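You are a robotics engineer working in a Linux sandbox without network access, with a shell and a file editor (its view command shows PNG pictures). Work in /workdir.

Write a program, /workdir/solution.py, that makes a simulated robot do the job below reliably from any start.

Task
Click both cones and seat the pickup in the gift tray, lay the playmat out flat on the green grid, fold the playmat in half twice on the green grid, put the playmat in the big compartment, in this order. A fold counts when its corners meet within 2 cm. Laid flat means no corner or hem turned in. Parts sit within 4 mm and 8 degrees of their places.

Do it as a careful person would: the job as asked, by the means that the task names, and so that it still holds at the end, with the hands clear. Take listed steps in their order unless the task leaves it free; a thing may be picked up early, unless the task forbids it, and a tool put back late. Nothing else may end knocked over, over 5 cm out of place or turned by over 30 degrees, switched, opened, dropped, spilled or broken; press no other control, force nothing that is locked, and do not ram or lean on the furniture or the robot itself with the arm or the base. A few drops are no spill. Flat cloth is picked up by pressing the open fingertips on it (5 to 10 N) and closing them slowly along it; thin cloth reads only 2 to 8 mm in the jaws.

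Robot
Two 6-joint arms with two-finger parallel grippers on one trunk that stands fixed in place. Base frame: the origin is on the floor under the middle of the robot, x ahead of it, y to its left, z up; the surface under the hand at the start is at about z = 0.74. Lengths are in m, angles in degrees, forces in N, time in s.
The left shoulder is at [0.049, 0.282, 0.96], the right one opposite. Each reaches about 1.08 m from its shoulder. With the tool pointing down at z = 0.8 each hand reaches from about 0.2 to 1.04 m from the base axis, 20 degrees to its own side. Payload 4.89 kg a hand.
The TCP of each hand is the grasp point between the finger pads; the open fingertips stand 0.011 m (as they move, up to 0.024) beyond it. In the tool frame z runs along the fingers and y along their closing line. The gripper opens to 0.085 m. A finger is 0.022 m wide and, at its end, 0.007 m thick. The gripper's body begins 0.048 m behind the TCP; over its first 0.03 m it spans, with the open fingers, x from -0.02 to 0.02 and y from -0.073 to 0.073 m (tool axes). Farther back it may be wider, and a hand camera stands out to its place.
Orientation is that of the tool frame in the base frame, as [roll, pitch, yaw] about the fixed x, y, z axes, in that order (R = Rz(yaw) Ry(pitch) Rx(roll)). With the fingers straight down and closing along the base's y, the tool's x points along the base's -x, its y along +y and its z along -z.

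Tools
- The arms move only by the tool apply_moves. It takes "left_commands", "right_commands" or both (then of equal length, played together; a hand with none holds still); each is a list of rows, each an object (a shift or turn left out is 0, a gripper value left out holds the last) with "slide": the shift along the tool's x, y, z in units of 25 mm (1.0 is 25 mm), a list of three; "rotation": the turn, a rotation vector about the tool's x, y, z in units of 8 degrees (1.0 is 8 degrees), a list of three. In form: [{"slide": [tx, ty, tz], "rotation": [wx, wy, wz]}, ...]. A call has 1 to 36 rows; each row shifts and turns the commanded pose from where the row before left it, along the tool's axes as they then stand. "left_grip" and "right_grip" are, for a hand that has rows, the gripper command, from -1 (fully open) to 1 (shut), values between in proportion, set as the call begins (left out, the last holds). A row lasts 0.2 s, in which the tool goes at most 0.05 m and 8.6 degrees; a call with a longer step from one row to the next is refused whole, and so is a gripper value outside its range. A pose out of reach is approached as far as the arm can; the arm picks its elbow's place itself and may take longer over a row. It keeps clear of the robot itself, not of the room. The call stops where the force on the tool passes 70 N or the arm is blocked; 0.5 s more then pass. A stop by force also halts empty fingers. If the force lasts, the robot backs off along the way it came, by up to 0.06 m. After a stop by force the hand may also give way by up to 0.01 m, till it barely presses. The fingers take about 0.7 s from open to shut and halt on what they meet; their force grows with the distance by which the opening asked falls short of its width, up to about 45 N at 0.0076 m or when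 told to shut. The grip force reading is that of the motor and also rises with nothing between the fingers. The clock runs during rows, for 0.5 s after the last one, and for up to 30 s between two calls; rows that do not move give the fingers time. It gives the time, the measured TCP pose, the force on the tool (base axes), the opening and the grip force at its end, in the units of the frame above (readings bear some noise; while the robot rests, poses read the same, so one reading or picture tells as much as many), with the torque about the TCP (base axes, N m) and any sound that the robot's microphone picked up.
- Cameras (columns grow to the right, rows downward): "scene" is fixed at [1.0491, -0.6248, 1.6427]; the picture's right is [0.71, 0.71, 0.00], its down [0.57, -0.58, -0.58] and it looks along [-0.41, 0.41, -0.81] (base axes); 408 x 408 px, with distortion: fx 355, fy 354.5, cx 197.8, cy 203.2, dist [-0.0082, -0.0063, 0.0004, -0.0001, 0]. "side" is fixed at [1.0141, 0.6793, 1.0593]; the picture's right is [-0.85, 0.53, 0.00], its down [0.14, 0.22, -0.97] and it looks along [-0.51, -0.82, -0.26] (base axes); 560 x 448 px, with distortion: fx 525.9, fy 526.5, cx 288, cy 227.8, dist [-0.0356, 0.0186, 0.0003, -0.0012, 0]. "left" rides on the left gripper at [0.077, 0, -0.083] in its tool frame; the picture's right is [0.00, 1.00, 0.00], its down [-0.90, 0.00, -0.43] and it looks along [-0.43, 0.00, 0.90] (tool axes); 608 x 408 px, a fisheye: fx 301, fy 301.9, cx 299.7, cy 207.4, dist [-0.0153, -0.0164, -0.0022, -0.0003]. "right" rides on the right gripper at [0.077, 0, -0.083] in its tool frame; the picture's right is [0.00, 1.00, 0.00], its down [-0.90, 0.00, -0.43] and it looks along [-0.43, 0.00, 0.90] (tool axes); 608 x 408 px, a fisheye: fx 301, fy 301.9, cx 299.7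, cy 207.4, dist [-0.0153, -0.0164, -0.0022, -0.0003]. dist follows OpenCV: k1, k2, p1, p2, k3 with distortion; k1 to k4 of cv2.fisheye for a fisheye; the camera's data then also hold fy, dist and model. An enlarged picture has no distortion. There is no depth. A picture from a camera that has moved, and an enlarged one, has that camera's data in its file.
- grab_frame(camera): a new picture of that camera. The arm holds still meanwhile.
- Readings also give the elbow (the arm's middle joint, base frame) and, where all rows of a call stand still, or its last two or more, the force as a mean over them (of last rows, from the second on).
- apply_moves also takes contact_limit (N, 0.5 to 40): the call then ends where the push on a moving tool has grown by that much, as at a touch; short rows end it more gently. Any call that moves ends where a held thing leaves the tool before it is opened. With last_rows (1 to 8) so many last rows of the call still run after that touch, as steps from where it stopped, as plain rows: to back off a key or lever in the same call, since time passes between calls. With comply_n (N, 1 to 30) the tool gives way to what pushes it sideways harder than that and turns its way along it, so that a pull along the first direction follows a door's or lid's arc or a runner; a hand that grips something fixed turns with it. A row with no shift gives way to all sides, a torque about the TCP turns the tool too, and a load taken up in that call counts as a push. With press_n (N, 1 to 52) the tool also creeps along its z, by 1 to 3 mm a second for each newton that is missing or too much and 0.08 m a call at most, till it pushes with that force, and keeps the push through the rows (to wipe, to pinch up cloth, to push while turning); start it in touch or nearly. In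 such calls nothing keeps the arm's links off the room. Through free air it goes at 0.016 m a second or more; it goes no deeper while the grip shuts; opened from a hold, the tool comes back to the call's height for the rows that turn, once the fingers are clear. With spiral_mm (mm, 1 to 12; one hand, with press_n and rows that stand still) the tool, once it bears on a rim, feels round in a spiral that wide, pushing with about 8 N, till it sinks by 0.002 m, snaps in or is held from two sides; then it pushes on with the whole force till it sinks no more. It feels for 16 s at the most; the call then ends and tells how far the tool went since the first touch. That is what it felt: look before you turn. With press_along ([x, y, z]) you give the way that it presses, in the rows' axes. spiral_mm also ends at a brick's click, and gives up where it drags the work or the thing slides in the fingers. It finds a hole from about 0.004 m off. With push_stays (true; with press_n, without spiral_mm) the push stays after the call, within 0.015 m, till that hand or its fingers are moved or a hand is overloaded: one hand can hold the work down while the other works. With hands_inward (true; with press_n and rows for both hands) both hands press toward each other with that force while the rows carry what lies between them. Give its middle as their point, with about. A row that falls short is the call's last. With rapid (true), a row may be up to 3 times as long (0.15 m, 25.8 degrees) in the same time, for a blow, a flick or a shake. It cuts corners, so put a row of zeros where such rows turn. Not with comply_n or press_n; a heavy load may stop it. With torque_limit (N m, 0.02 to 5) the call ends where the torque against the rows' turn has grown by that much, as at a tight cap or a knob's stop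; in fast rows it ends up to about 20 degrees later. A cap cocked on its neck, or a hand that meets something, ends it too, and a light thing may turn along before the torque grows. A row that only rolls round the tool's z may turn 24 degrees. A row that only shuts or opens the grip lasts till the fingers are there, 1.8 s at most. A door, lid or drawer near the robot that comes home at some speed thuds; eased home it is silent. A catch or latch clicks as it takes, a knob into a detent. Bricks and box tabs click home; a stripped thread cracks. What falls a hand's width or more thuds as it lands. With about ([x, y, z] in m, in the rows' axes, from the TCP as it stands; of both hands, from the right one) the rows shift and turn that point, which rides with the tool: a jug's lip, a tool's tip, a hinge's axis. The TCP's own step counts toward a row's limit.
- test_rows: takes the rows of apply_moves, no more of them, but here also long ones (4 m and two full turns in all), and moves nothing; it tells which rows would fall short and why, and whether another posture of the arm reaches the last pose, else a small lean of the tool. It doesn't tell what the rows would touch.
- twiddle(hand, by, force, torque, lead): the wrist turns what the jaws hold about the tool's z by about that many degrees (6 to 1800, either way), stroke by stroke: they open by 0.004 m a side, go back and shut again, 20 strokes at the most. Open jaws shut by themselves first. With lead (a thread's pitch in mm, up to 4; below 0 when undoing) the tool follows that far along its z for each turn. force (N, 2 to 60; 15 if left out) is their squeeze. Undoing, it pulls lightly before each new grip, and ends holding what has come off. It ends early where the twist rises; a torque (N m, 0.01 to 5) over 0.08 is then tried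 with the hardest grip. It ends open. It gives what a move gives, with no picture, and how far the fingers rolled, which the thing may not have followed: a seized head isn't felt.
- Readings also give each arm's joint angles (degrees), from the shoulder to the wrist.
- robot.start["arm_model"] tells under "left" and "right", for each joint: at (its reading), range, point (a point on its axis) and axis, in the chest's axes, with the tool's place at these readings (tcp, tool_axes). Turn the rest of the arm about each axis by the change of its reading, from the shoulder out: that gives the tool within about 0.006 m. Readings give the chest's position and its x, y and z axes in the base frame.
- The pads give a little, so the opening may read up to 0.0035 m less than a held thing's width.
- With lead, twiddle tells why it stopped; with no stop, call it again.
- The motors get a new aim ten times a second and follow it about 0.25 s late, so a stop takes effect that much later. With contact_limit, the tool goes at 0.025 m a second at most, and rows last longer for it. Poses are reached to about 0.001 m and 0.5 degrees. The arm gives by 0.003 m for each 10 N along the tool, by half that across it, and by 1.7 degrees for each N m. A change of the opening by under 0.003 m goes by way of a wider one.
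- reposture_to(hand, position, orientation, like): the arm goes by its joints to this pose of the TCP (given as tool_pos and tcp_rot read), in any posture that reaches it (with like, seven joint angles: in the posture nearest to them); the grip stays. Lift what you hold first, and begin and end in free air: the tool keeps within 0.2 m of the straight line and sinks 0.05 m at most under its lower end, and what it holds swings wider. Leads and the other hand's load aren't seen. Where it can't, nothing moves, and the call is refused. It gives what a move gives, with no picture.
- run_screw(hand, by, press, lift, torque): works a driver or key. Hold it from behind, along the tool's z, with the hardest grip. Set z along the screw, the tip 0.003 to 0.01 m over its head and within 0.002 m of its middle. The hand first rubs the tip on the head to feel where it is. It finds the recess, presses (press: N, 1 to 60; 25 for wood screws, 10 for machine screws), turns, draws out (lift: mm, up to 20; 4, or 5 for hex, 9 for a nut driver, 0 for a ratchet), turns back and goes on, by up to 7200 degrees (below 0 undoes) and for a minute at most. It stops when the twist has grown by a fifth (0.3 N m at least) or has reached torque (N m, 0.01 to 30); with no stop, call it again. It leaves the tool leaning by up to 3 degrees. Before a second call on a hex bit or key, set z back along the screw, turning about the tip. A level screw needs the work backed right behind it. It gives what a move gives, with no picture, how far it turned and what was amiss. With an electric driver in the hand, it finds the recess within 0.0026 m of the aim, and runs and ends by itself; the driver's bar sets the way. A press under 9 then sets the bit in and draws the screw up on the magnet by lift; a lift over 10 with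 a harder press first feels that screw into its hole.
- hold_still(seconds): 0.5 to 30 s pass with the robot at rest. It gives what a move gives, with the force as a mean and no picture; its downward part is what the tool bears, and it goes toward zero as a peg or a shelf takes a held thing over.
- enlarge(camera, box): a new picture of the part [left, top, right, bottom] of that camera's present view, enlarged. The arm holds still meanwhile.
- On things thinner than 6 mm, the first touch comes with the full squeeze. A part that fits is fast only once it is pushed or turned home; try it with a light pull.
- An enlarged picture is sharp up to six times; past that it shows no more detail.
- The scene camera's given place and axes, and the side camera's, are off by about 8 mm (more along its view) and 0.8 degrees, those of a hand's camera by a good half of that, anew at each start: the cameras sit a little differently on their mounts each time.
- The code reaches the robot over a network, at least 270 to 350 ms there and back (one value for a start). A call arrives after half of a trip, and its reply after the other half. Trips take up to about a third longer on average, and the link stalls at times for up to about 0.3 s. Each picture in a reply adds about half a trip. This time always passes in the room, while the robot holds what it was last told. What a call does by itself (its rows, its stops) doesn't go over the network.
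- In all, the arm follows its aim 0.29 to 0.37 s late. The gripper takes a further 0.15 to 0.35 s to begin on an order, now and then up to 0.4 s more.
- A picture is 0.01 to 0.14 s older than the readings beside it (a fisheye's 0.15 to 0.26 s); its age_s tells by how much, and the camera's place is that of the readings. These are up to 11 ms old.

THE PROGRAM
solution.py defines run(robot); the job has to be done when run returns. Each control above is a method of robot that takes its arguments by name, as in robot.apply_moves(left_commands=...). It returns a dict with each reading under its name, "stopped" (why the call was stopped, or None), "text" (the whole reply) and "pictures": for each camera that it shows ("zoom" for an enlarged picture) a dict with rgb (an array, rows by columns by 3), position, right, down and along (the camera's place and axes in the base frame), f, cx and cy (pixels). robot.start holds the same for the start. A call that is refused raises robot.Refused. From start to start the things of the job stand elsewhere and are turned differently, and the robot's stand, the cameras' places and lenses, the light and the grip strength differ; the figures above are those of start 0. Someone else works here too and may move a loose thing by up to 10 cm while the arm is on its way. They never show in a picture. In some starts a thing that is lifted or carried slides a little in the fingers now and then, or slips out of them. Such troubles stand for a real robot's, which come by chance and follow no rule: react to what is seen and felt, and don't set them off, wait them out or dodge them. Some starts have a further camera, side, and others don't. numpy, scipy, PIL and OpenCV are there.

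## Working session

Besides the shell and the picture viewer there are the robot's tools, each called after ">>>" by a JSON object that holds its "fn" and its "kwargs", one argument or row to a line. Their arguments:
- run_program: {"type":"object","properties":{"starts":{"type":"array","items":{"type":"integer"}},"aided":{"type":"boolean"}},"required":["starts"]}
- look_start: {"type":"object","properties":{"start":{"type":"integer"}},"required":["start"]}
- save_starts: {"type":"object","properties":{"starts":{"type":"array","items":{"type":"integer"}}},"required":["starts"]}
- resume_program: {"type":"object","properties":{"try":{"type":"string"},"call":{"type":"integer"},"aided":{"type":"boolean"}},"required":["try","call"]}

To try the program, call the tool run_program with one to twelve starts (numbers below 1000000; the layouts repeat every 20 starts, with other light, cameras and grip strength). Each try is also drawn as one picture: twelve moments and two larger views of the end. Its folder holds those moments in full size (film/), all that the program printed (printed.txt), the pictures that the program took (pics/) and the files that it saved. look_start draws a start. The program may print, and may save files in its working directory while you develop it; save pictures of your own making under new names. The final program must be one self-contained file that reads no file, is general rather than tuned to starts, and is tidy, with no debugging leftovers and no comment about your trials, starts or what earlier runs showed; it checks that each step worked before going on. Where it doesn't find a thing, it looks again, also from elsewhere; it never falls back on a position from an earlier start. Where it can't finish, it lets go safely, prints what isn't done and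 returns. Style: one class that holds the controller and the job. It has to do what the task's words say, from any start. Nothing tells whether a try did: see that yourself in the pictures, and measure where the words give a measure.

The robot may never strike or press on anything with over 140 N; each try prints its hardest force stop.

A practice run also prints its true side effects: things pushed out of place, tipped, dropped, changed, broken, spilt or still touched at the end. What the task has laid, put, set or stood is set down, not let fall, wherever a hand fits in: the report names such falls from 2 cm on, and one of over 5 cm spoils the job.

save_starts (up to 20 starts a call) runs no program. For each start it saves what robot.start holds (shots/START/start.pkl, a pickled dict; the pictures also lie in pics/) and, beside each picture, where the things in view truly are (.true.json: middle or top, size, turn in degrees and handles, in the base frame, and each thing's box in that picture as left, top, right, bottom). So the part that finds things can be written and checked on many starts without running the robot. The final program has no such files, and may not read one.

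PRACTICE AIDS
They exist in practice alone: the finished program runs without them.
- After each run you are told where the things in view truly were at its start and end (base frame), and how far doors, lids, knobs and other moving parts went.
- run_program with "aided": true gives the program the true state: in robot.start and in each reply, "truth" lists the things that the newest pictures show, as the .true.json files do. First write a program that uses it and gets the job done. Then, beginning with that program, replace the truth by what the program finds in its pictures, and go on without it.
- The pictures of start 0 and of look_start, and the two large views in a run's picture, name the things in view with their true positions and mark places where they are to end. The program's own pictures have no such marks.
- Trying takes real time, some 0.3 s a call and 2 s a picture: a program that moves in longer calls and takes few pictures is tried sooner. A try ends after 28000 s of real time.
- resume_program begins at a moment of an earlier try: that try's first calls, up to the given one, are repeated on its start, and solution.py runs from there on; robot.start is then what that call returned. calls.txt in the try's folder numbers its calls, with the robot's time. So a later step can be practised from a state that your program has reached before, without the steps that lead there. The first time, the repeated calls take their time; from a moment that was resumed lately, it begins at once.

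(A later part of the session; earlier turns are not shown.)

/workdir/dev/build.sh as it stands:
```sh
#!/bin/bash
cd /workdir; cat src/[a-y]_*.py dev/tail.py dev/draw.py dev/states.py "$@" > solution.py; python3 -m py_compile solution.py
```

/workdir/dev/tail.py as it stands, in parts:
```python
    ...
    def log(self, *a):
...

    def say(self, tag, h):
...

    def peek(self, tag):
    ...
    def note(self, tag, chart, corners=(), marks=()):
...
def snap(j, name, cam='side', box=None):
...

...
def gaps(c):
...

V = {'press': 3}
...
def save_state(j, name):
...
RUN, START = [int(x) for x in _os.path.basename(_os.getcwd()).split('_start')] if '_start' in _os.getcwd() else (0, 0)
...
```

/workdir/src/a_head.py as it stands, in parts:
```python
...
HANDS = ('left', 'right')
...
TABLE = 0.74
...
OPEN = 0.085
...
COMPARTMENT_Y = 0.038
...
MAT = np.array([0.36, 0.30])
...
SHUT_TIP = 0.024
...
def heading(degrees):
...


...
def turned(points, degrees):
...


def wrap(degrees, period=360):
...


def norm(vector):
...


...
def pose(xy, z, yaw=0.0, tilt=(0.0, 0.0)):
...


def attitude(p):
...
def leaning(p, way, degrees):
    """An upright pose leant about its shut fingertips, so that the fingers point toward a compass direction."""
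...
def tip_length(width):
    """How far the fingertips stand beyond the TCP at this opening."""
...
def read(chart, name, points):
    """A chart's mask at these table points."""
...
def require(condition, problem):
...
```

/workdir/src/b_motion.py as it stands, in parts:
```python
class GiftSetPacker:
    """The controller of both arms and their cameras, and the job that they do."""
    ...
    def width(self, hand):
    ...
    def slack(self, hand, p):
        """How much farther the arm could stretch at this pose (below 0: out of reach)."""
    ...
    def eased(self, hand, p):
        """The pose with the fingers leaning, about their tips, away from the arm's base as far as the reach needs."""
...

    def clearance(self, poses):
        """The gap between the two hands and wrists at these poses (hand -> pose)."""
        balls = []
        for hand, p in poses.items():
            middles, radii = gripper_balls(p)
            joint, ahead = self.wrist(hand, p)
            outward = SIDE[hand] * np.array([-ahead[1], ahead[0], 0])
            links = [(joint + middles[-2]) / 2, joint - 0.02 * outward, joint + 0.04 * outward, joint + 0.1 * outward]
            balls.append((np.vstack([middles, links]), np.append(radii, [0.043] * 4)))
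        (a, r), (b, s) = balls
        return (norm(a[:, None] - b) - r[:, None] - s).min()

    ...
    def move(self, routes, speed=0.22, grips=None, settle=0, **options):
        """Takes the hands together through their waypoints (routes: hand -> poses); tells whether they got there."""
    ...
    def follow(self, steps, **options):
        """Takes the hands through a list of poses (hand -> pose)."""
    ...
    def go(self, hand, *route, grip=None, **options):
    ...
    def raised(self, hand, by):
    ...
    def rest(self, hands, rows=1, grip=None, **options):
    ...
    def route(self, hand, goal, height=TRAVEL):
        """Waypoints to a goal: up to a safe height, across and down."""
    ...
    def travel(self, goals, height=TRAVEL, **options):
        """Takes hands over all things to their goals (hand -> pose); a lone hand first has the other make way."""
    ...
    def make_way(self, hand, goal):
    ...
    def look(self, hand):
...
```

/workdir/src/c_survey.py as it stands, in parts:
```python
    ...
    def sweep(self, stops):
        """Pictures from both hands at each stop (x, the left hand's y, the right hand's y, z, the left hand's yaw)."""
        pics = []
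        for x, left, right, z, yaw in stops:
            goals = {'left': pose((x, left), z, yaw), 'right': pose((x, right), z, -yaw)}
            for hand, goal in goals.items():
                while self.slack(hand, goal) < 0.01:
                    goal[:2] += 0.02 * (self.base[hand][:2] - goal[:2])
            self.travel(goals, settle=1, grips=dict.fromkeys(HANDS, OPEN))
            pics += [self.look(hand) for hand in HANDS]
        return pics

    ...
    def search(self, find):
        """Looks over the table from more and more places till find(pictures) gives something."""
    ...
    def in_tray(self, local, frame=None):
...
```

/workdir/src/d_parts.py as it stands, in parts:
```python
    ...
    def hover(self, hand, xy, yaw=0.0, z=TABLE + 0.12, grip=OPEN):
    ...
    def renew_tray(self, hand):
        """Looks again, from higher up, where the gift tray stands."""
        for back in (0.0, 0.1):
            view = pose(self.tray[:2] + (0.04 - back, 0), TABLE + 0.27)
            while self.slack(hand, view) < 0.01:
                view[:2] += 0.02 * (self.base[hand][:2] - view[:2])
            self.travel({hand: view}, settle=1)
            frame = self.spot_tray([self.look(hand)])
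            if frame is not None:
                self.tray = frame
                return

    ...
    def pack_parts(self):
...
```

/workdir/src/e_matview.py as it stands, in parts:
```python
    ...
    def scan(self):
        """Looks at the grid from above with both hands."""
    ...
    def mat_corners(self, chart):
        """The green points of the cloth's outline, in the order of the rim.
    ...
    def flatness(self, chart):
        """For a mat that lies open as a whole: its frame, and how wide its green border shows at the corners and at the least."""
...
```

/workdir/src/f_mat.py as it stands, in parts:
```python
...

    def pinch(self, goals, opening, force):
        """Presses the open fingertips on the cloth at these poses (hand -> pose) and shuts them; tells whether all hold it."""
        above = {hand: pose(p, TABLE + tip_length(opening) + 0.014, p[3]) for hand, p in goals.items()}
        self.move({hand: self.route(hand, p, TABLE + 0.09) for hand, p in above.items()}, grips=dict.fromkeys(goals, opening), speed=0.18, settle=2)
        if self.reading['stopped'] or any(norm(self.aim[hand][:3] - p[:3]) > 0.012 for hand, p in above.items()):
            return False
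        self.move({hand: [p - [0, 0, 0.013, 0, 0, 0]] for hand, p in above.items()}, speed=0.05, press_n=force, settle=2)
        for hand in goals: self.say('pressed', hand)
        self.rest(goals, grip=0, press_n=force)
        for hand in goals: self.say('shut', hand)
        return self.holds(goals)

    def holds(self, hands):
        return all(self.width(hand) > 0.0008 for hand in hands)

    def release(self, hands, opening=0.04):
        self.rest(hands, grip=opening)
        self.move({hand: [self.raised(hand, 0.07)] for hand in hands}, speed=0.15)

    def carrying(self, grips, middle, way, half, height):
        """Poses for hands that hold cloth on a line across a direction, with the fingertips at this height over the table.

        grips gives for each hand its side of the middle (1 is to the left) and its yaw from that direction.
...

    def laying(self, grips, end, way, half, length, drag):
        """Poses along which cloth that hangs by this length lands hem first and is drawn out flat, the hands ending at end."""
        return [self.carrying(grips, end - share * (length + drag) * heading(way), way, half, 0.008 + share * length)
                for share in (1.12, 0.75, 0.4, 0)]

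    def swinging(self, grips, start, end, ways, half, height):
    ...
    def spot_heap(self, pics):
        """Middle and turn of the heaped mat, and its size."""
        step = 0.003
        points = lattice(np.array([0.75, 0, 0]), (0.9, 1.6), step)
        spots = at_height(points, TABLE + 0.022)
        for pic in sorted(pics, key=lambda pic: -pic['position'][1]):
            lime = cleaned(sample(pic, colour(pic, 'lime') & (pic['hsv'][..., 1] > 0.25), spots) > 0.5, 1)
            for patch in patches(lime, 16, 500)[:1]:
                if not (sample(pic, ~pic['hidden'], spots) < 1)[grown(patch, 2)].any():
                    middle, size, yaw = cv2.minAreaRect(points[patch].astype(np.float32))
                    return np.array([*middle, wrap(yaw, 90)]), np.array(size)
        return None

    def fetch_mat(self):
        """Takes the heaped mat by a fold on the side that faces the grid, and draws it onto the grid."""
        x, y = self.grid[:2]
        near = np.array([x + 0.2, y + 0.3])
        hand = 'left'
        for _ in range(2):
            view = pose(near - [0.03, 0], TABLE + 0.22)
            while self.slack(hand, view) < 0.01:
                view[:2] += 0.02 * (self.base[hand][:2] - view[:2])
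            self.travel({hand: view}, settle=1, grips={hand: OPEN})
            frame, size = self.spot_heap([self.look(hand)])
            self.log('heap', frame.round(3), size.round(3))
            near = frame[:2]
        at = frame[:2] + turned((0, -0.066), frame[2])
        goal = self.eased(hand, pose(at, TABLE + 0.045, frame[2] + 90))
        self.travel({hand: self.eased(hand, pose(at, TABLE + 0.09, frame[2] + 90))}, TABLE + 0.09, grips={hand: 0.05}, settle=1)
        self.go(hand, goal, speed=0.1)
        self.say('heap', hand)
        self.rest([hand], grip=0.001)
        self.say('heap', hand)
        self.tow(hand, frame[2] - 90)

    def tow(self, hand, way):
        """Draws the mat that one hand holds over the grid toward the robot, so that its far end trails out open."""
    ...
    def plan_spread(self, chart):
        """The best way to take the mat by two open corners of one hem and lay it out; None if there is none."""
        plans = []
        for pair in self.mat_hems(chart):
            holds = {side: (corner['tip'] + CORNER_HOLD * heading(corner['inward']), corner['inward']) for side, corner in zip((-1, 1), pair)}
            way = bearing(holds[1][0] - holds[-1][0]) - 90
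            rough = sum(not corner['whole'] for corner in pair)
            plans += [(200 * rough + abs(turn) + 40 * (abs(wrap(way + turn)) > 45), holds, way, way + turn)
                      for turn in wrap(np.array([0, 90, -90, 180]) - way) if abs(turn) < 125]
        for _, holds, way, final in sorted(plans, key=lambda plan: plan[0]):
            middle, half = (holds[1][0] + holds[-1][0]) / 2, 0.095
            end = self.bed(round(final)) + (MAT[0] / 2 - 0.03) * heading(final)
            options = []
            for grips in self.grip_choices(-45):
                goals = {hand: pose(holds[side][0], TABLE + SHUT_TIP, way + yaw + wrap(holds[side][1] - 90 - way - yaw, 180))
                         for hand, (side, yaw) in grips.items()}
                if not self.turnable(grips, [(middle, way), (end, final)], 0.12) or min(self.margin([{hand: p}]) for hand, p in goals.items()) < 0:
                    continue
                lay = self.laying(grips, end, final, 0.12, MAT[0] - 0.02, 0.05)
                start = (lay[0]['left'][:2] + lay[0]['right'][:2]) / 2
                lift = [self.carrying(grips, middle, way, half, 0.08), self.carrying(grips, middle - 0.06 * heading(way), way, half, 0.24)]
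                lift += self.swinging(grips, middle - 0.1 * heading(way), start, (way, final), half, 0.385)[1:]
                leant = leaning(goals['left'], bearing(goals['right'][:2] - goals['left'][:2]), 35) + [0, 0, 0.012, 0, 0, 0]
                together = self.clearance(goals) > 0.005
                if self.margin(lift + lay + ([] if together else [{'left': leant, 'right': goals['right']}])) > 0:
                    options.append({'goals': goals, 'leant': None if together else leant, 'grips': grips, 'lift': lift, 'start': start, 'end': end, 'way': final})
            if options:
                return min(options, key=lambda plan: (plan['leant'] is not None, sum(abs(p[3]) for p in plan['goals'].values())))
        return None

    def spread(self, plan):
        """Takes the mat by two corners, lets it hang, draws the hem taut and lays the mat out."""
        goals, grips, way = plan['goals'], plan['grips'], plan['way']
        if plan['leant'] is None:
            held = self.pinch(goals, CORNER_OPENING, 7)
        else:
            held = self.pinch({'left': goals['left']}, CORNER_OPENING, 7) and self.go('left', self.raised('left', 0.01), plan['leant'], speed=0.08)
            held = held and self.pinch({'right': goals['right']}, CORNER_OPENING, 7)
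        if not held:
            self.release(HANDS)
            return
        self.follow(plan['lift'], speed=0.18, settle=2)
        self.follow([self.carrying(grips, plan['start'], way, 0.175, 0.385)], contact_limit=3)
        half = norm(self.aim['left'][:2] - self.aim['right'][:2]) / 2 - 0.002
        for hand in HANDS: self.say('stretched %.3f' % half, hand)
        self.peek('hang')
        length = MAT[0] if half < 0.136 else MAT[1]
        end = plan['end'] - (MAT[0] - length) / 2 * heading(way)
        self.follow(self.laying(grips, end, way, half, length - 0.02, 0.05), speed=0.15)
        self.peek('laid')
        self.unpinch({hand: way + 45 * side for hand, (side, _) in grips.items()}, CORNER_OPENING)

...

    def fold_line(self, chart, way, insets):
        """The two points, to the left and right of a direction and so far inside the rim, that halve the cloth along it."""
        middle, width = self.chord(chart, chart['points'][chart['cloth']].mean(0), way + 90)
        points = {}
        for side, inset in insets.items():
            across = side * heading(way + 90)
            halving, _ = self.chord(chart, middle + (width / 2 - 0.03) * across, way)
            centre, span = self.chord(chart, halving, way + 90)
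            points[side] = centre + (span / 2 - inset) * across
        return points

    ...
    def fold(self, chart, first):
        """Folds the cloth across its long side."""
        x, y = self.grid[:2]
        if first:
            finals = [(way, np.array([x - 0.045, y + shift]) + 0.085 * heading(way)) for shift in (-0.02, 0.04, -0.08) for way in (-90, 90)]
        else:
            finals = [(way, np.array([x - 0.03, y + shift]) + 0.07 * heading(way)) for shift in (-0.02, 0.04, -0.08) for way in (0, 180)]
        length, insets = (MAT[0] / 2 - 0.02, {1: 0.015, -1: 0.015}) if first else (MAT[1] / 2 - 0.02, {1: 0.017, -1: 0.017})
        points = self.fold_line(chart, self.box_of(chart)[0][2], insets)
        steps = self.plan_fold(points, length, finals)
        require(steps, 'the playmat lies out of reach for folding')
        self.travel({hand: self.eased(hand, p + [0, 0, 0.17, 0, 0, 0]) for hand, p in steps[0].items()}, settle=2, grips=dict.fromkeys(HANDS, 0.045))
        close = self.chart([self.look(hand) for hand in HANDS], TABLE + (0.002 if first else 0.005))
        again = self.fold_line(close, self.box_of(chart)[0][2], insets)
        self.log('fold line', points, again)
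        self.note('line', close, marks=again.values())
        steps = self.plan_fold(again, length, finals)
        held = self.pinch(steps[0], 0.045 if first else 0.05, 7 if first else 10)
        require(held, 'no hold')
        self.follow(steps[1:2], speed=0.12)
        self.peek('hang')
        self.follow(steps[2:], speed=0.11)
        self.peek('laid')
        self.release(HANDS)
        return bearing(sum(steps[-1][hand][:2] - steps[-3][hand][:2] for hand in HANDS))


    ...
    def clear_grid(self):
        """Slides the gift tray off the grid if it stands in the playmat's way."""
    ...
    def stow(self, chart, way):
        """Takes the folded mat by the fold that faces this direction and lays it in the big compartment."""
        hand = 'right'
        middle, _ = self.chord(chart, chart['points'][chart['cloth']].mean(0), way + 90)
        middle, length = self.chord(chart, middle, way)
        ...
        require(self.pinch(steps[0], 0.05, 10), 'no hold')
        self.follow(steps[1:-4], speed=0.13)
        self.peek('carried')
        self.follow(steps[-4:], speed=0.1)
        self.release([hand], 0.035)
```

```bash
cd /workdir; grep -h -E " (shut|stretched.*|heap|towed|wall) (left|right)" runs/02[1-9]*/printed.txt runs/03*/printed.txt runs/03*/log.txt 2>/dev/null | sed -E 's/\[[^]]*\] F \[[^]]*\]//' | cut -c1-70 | awk '{printf "%s | ", $0; if (NR%3==0) print ""}' | head -40; cat dev/draw.py
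```

```text
195.7 pinch shut left  w 0.0018 gf 44.8 [] | 195.7 pinch shut right  w 0.0018 gf 43.9 [] | 230.1 pinch shut left  w 0.0024 gf 7.4 [] | 
230.1 pinch shut right  w 0.0022 gf 44.7 [] | 229.9 pinch shut left  w 0.004 gf 16.3 [] | 229.9 pinch shut right  w 0.003 gf 44.7 [] | 
279.1 pinch shut left  w 0.0042 gf 45.4 [] | 279.1 pinch shut right  w 0.0042 gf 7.2 [] | 201.6 pinch shut left  w 0.0023 gf 8.8 [] | 
213.0 shut right  w 0.0 gf 34.3 [] | 251.1 pinch shut left  w 0.0027 gf 18.4 [] | 251.1 pinch shut right  w 0.0018 gf 44.5 [] | 
310.0 pinch shut right  w 0.0031 gf 44.8 [] | 172.4 heap left  w 0.0505 gf 0.1 [] | 175.2 heap left  w 0.0023 gf 44.7 [] | 
181.4 towed left  w 0.0023 gf 45.2 [] | 197.7 shut left  w 0.0013 gf 44.4 [] | 212.2 shut right  w 0.0029 gf 8.3 [] | 
219.6 stretched 0.082 left  w 0.0006 gf 43.5 ["stopped in row 1 (left  | 219.6 stretched 0.082 right  w 0.003 gf 7.4 ["stopped in row 1 (left h | 247.5 shut left  w 0.0 gf 36.6 [] | 
247.5 shut right  w 0.002 gf 44.6 [] | 137.0 wall right  w 0.0029 gf 29.8 [] | 137.6 wall right  w 0.0031 gf 36.6 [] | 
158.2 heap left  w 0.0499 gf 0.0 [] | 164.1 heap left  w 0.0034 gf 12.4 [] | 170.5 towed left  w 0.0034 gf 12.1 [] | 
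183.7 wall right  w 0.0026 gf 32.5 [] | 203.7 heap left  w 0.0498 gf 0.0 [] | 209.6 heap left  w 0.0033 gf 7.8 [] | 
216.3 towed left  w 0.0026 gf 5.4 [] | 145.3 wall right  w 0.0034 gf 15.8 [] | 164.7 heap left  w 0.05 gf 0.0 [] | 
170.6 heap left  w 0.0038 gf 6.1 [] | 177.1 towed left  w 0.0036 gf 5.2 [] | 133.6 wall right  w 0.0031 gf 18.7 [] | 
152.5 heap left  w 0.0504 gf 0.0 [] | 158.4 heap left  w 0.0046 gf 5.0 [] | 164.8 towed left  w 0.0035 gf 3.8 [] | 
139.4 wall right  w 0.0026 gf 22.4 [] | 158.7 heap left  w 0.0504 gf 0.1 [] | 161.4 heap left  w 0.0076 gf 18.0 [] | 
168.0 towed left  w 0.0037 gf 6.8 [] | 128.6 wall right  w 0.0026 gf 34.3 [] | 149.7 heap left  w 0.0503 gf 0.0 [] | 
155.6 heap left  w 0.0026 gf 8.2 [] | 162.2 towed left  w 0.0026 gf 7.7 [] | 135.5 wall right  w 0.0028 gf 15.5 [] | 
156.0 heap left  w 0.0505 gf 0.1 [] | 159.1 heap left  w 0.0035 gf 20.1 [] | 165.9 towed left  w 0.0034 gf 19.9 [] | 
137.1 heap left  w 0.0503 gf 0.1 [] | 143.1 heap left  w 0.0034 gf 4.6 [] | 150.7 towed left  w 0.0034 gf 4.5 [] | 
186.2 shut left  w 0.0 gf 19.7 [] | 186.2 shut right  w 0.0022 gf 26.2 [] | 207.9 shut left  w 0.0031 gf 3.5 [] | 
207.9 shut right  w 0.0026 gf 26.8 [] | 215.8 stretched 0.118 left  w 0.0023 gf 3.0 ["stopped in row 1 (left h | 215.8 stretched 0.118 right  w 0.0026 gf 27.2 ["stopped in row 1 (left | 
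187.9 shut left  w 0.001 gf 1.7 [] | 187.9 shut right  w 0.0039 gf 2.7 [] | 197.3 stretched 0.173 left  w 0.0005 gf 0.1 [] | 
197.3 stretched 0.173 right  w 0.0025 gf 19.5 [] | def draw(chart, corners=(), fit=None, marks=(), lines=()):
    im = (chart['rgb'][..., ::-1] * 255).astype(np.uint8).copy()
    im[chart['cloth'] & ~shrunk(chart['cloth'], 1)] = (0, 0, 255)
    im[~chart['seen']] //= 3
    def px(p):
        q = (np.asarray(p)[:2] - chart['points'][0, 0]) / MAP_STEP
        return int(round(q[1])), int(round(q[0]))
    for c in corners:
        for w, col in zip(c['ways'], ((255, 0, 0), (0, 255, 255))):
            cv2.line(im, px(c['tip']), px(c['tip'] + 0.03 * heading(w)), col, 1)
        cv2.circle(im, px(c['tip']), 4, (255, 255, 255), 1)
    if fit is not None:
        r = fit[0] + rectangle(np.zeros(3), MAT) @ fit[1]
        for a, b in zip(r, np.roll(r, 1, 0)): cv2.line(im, px(a), px(b), (255, 255, 255), 1)
    for p in marks: cv2.circle(im, px(p), 3, (255, 0, 255), 1)
    for a, b in lines: cv2.line(im, px(a), px(b), (255, 0, 255), 1)
    return im[::-1, ::-1].copy()
```

```bash
cd /workdir; python3 - <<'E'
p='src/f_mat.py'; s=open(p).read()
a=s.index("    def pinch"); b=s.index("    def release")
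s=s[:a]+'''    def pinch(self, goals, opening, force):
        """Presses the open fingertips on the cloth at these poses (hand -> pose) and shuts them; tells whether all hold it."""
        height = TABLE + 0.09
        for _ in range(3):
            above = {hand: pose(p, TABLE + tip_length(opening) + 0.014, p[3]) for hand, p in goals.items()}
            self.move({hand: self.route(hand, p, height) for hand, p in above.items()}, grips=dict.fromkeys(goals, opening), speed=0.18, settle=2)
            if self.reading['stopped'] or any(norm(self.aim[hand][:3] - p[:3]) > 0.012 for hand, p in above.items()):
                return False
            self.move({hand: [p - [0, 0, 0.013, 0, 0, 0]] for hand, p in above.items()}, speed=0.05, press_n=force, settle=2)
            self.rest(goals, grip=0, press_n=force)
            for hand in goals: self.say('shut %.3f' % opening, hand)
            self.move({hand: [self.raised(hand, 0.01)] for hand in goals}, speed=0.05)
            goals = {hand: p for hand, p in goals.items() if not self.holds([hand])}
            if not goals:
                return True
            opening, force, height = opening + 0.005, force + 2, TABLE
        return False

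    def holds(self, hands):
        return all(self.width(hand) > 0.0014 for hand in hands)

'''+s[b:]
s=s.replace('''    def laying(self, grips, end, way, half, length, drag):
        """Poses along which cloth that hangs by this length lands hem first and is drawn out flat, the hands ending at end."""
        return [self.carrying(grips, end - share * (length + drag) * heading(way), way, half, 0.008 + share * length)
                for share in (1.12, 0.75, 0.4, 0)]
''','''    def laying(self, grips, end, way, half, length, drag, last=0.008):
        """Poses along which cloth that hangs by this length lands hem first and is drawn out flat, the hands ending at end."""
        return [self.carrying(grips, end - share * (length + drag) * heading(way), way, half, max(0.008 + share * length, last))
                for share in (1.12, 0.75, 0.4, 0.1, 0)]
''')
a=s.index("    def fetch_mat"); b=s.index("    def tow")
s=s[:a]+'''    def fetch_mat(self):
        """Takes the heaped mat by a fold on the side that faces the grid, and draws it onto the grid."""
        hand = 'left'
        heap = self.search(self.spot_heap)
        require(heap is not None, 'the playmat was not found')
        view = pose(heap[:2] - [0.03, 0], TABLE + 0.22)
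        self.travel({hand: self.within_reach(hand, view)}, settle=1, grips={hand: OPEN})
        close = self.spot_heap([self.look(hand)])
        self.log('heap', heap, close)
        if close is not None and norm(close[:2] - heap[:2]) > 0.015:
            heap = close
        at = heap[:2] + turned((0, -0.066), heap[2])
        self.travel({hand: self.eased(hand, pose(at, TABLE + 0.09, heap[2] + 90))}, TABLE + 0.09, grips={hand: 0.05}, settle=1)
        self.go(hand, self.eased(hand, pose(at, TABLE + 0.045, heap[2] + 90)), speed=0.1)
        self.rest([hand], grip=0.001)
        self.say('heap', hand)
        if self.holds([hand]):
            self.tow(hand, heap[2] - 90)
        else:
            self.release([hand])

'''+s[b:]
s=s.replace('''                    return np.array([*middle, wrap(yaw, 90)]), np.array(size)''','''                    return np.array([*middle, wrap(yaw, 90)])''')
s=s.replace('''"""Middle and turn of the heaped mat, and its size."""''','''"""Middle and turn of the heaped mat."""''')
s=s.replace("CORNER_HOLD","V['hold']").replace("CORNER_OPENING","V['opening']")
a=s.index("        self.follow(plan['lift'], speed=0.18"); b=s.index("    def fold_line")
s=s[:a]+'''        if not self.follow(plan['lift'], speed=0.18, settle=2) or not self.holds(HANDS):
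            return self.drop(way)
        self.follow([self.carrying(grips, plan['start'], way, 0.175, 0.385)], contact_limit=3)
        half = norm(self.aim['left'][:2] - self.aim['right'][:2]) / 2 - 0.002
        for hand in HANDS: self.say('stretched %.3f' % half, hand)
        if not self.reading['stopped'] or not self.holds(HANDS):
            return self.drop(way)
        length = MAT[0] if half < 0.136 else MAT[1]
        end = plan['end'] - (MAT[0] - length) / 2 * heading(way)
        self.follow(self.laying(grips, end + 0.012 * heading(way), way, half, length - 0.02, 0.05, 0.03), speed=0.15)
        self.land({hand: way + 45 * side for hand, (side, _) in grips.items()}, way)

    def drop(self, way):
        """Lays down what still hangs from a hand, drawing it over the grid."""
        self.log('DROP')
        self.release([hand for hand in HANDS if not self.holds([hand])] or ['right'])
        for hand in HANDS:
            if 0.0014 < self.width(hand) < 0.02:
                self.make_way(hand, pose(self.grid, 0))
                self.tow(hand, 180)

    def land(self, ways, ahead):
        """Sets down corners that hang from the fingers so that their tips trail outward, each in its direction, and smooths them."""
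        def poses(shift, height, lean):
            return {hand: self.eased(hand, pose(spots[hand] + shift * heading(way), TABLE + SHUT_TIP + height, self.aim[hand][3])) if not lean else
                    leaning(pose(spots[hand] + shift * heading(way), TABLE + SHUT_TIP + height, self.aim[hand][3]), ahead, lean)
                    for hand, way in ways.items()}

        spots = {hand: self.aim[hand][:2] + attitude(self.aim[hand]).apply([0, 0, SHUT_TIP])[:2] for hand in ways}
        lean = V['lean']
        self.follow([poses(0, 0.03, lean), poses(0, 0.018, lean), poses(-0.015, 0.004 + lean / 5000, lean), poses(-0.015, 0.004, 0)], speed=0.06)
        self.peek('landed')
        self.move({hand: [self.raised(hand, -0.003)] for hand in ways}, speed=0.04, press_n=V['press'], settle=1)
        self.rest(ways, grip=V['opening'], press_n=V['press'])
        self.peek('opened')
        self.move({hand: [self.aim[hand] + np.r_[(0.45 * V['opening'] + 0.012) * heading(way), 0, 0, 0, 0]] for hand, way in ways.items()},
                  speed=0.04, press_n=V['press'])
        for hand in ways: self.say('smoothed', hand)
        self.move({hand: [self.raised(hand, 0.07)] for hand in ways}, speed=0.15)

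'''+s[b:]
s=s.replace("steps[-3][hand][:2] for hand in HANDS))","steps[-4][hand][:2] for hand in HANDS))")
s=s.replace("self.follow(steps[1:-4], speed=0.13)","self.follow(steps[1:-5], speed=0.13)").replace("self.follow(steps[-4:], speed=0.1)","self.follow(steps[-5:], speed=0.1)")
open(p,'w').write(s)

p='src/b_motion.py'; s=open(p).read()
s=s.replace('''    def clearance(self''','''    def within_reach(self, hand, p):
        """The pose drawn toward the arm's base as far as the reach needs."""
        p = p.copy()
        while self.slack(hand, p) < 0.01:
            p[:2] += 0.02 * (self.base[hand][:2] - p[:2])
        return p

    def clearance(self''')
open(p,'w').write(s)
p='src/c_survey.py'; s=open(p).read()
s=s.replace('''            for hand, goal in goals.items():
                while self.slack(hand, goal) < 0.01:
                    goal[:2] += 0.02 * (self.base[hand][:2] - goal[:2])
            self.travel(goals, settle''','''            self.travel({hand: self.within_reach(hand, goal) for hand, goal in goals.items()}, settle''')
open(p,'w').write(s)
p='src/d_parts.py'; s=open(p).read()
s=s.replace('''            view = pose(self.tray[:2] + (0.04 - back, 0), TABLE + 0.27)
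            while self.slack(hand, view) < 0.01:
                view[:2] += 0.02 * (self.base[hand][:2] - view[:2])
            self.travel({hand: view}, settle=1)''','''            self.travel({hand: self.within_reach(hand, pose(self.tray[:2] + (0.04 - back, 0), TABLE + 0.27))}, settle=1)''')
open(p,'w').write(s)
E
cat > dev/e27.py <<'E'
def finish(j):
    for k in range(3):
        ch = j.scan()
        j.note('scan', ch, j.mat_corners(ch))
        save_state(j, f'scan{k}')
        flat = j.flatness(ch)
        if flat: break
        plan = j.plan_spread(ch)
        if plan is None or k == 2: return
        j.spread(plan)
    j.fold(ch, True)
    ch = j.scan(); j.note('fold1', ch); save_state(j, 'fold1')
    way = j.fold(ch, False)
    ch = j.scan(); j.note('fold2', ch); save_state(j, 'fold2')
    j.stow(ch, way)
    j.hover('right', j.in_tray((0, COMPARTMENT_Y)) + [-0.03, 0], 0, TABLE + 0.22)
    print(gaps(snap(j, '99_end', 'right', [130, 30, 470, 370])))

@logged
def run(robot):
    global CAMS
    CAMS = list(robot.start['pictures'])
    k = ORDER.index(START)
    V.update(press=5, lean=(0, 30)[k % 2], opening=(0.04, 0.05)[k // 2 % 2], hold=(0.027, 0.030)[k // 2 % 2])
    print(V)
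    j = GiftSetPacker(robot)
    j.pack_parts()
    save_state(j, 'rigid')
    j.home = j.tray.copy()
    j.clear_grid()
    j.fetch_mat()
    save_state(j, 'towed')
    finish(j)
ORDER = [0, 1, 4, 5, 6, 7, 10, 11, 13, 16, 18, 19]
E
dev/build.sh dev/e27.py
```

```text
(no output)
```

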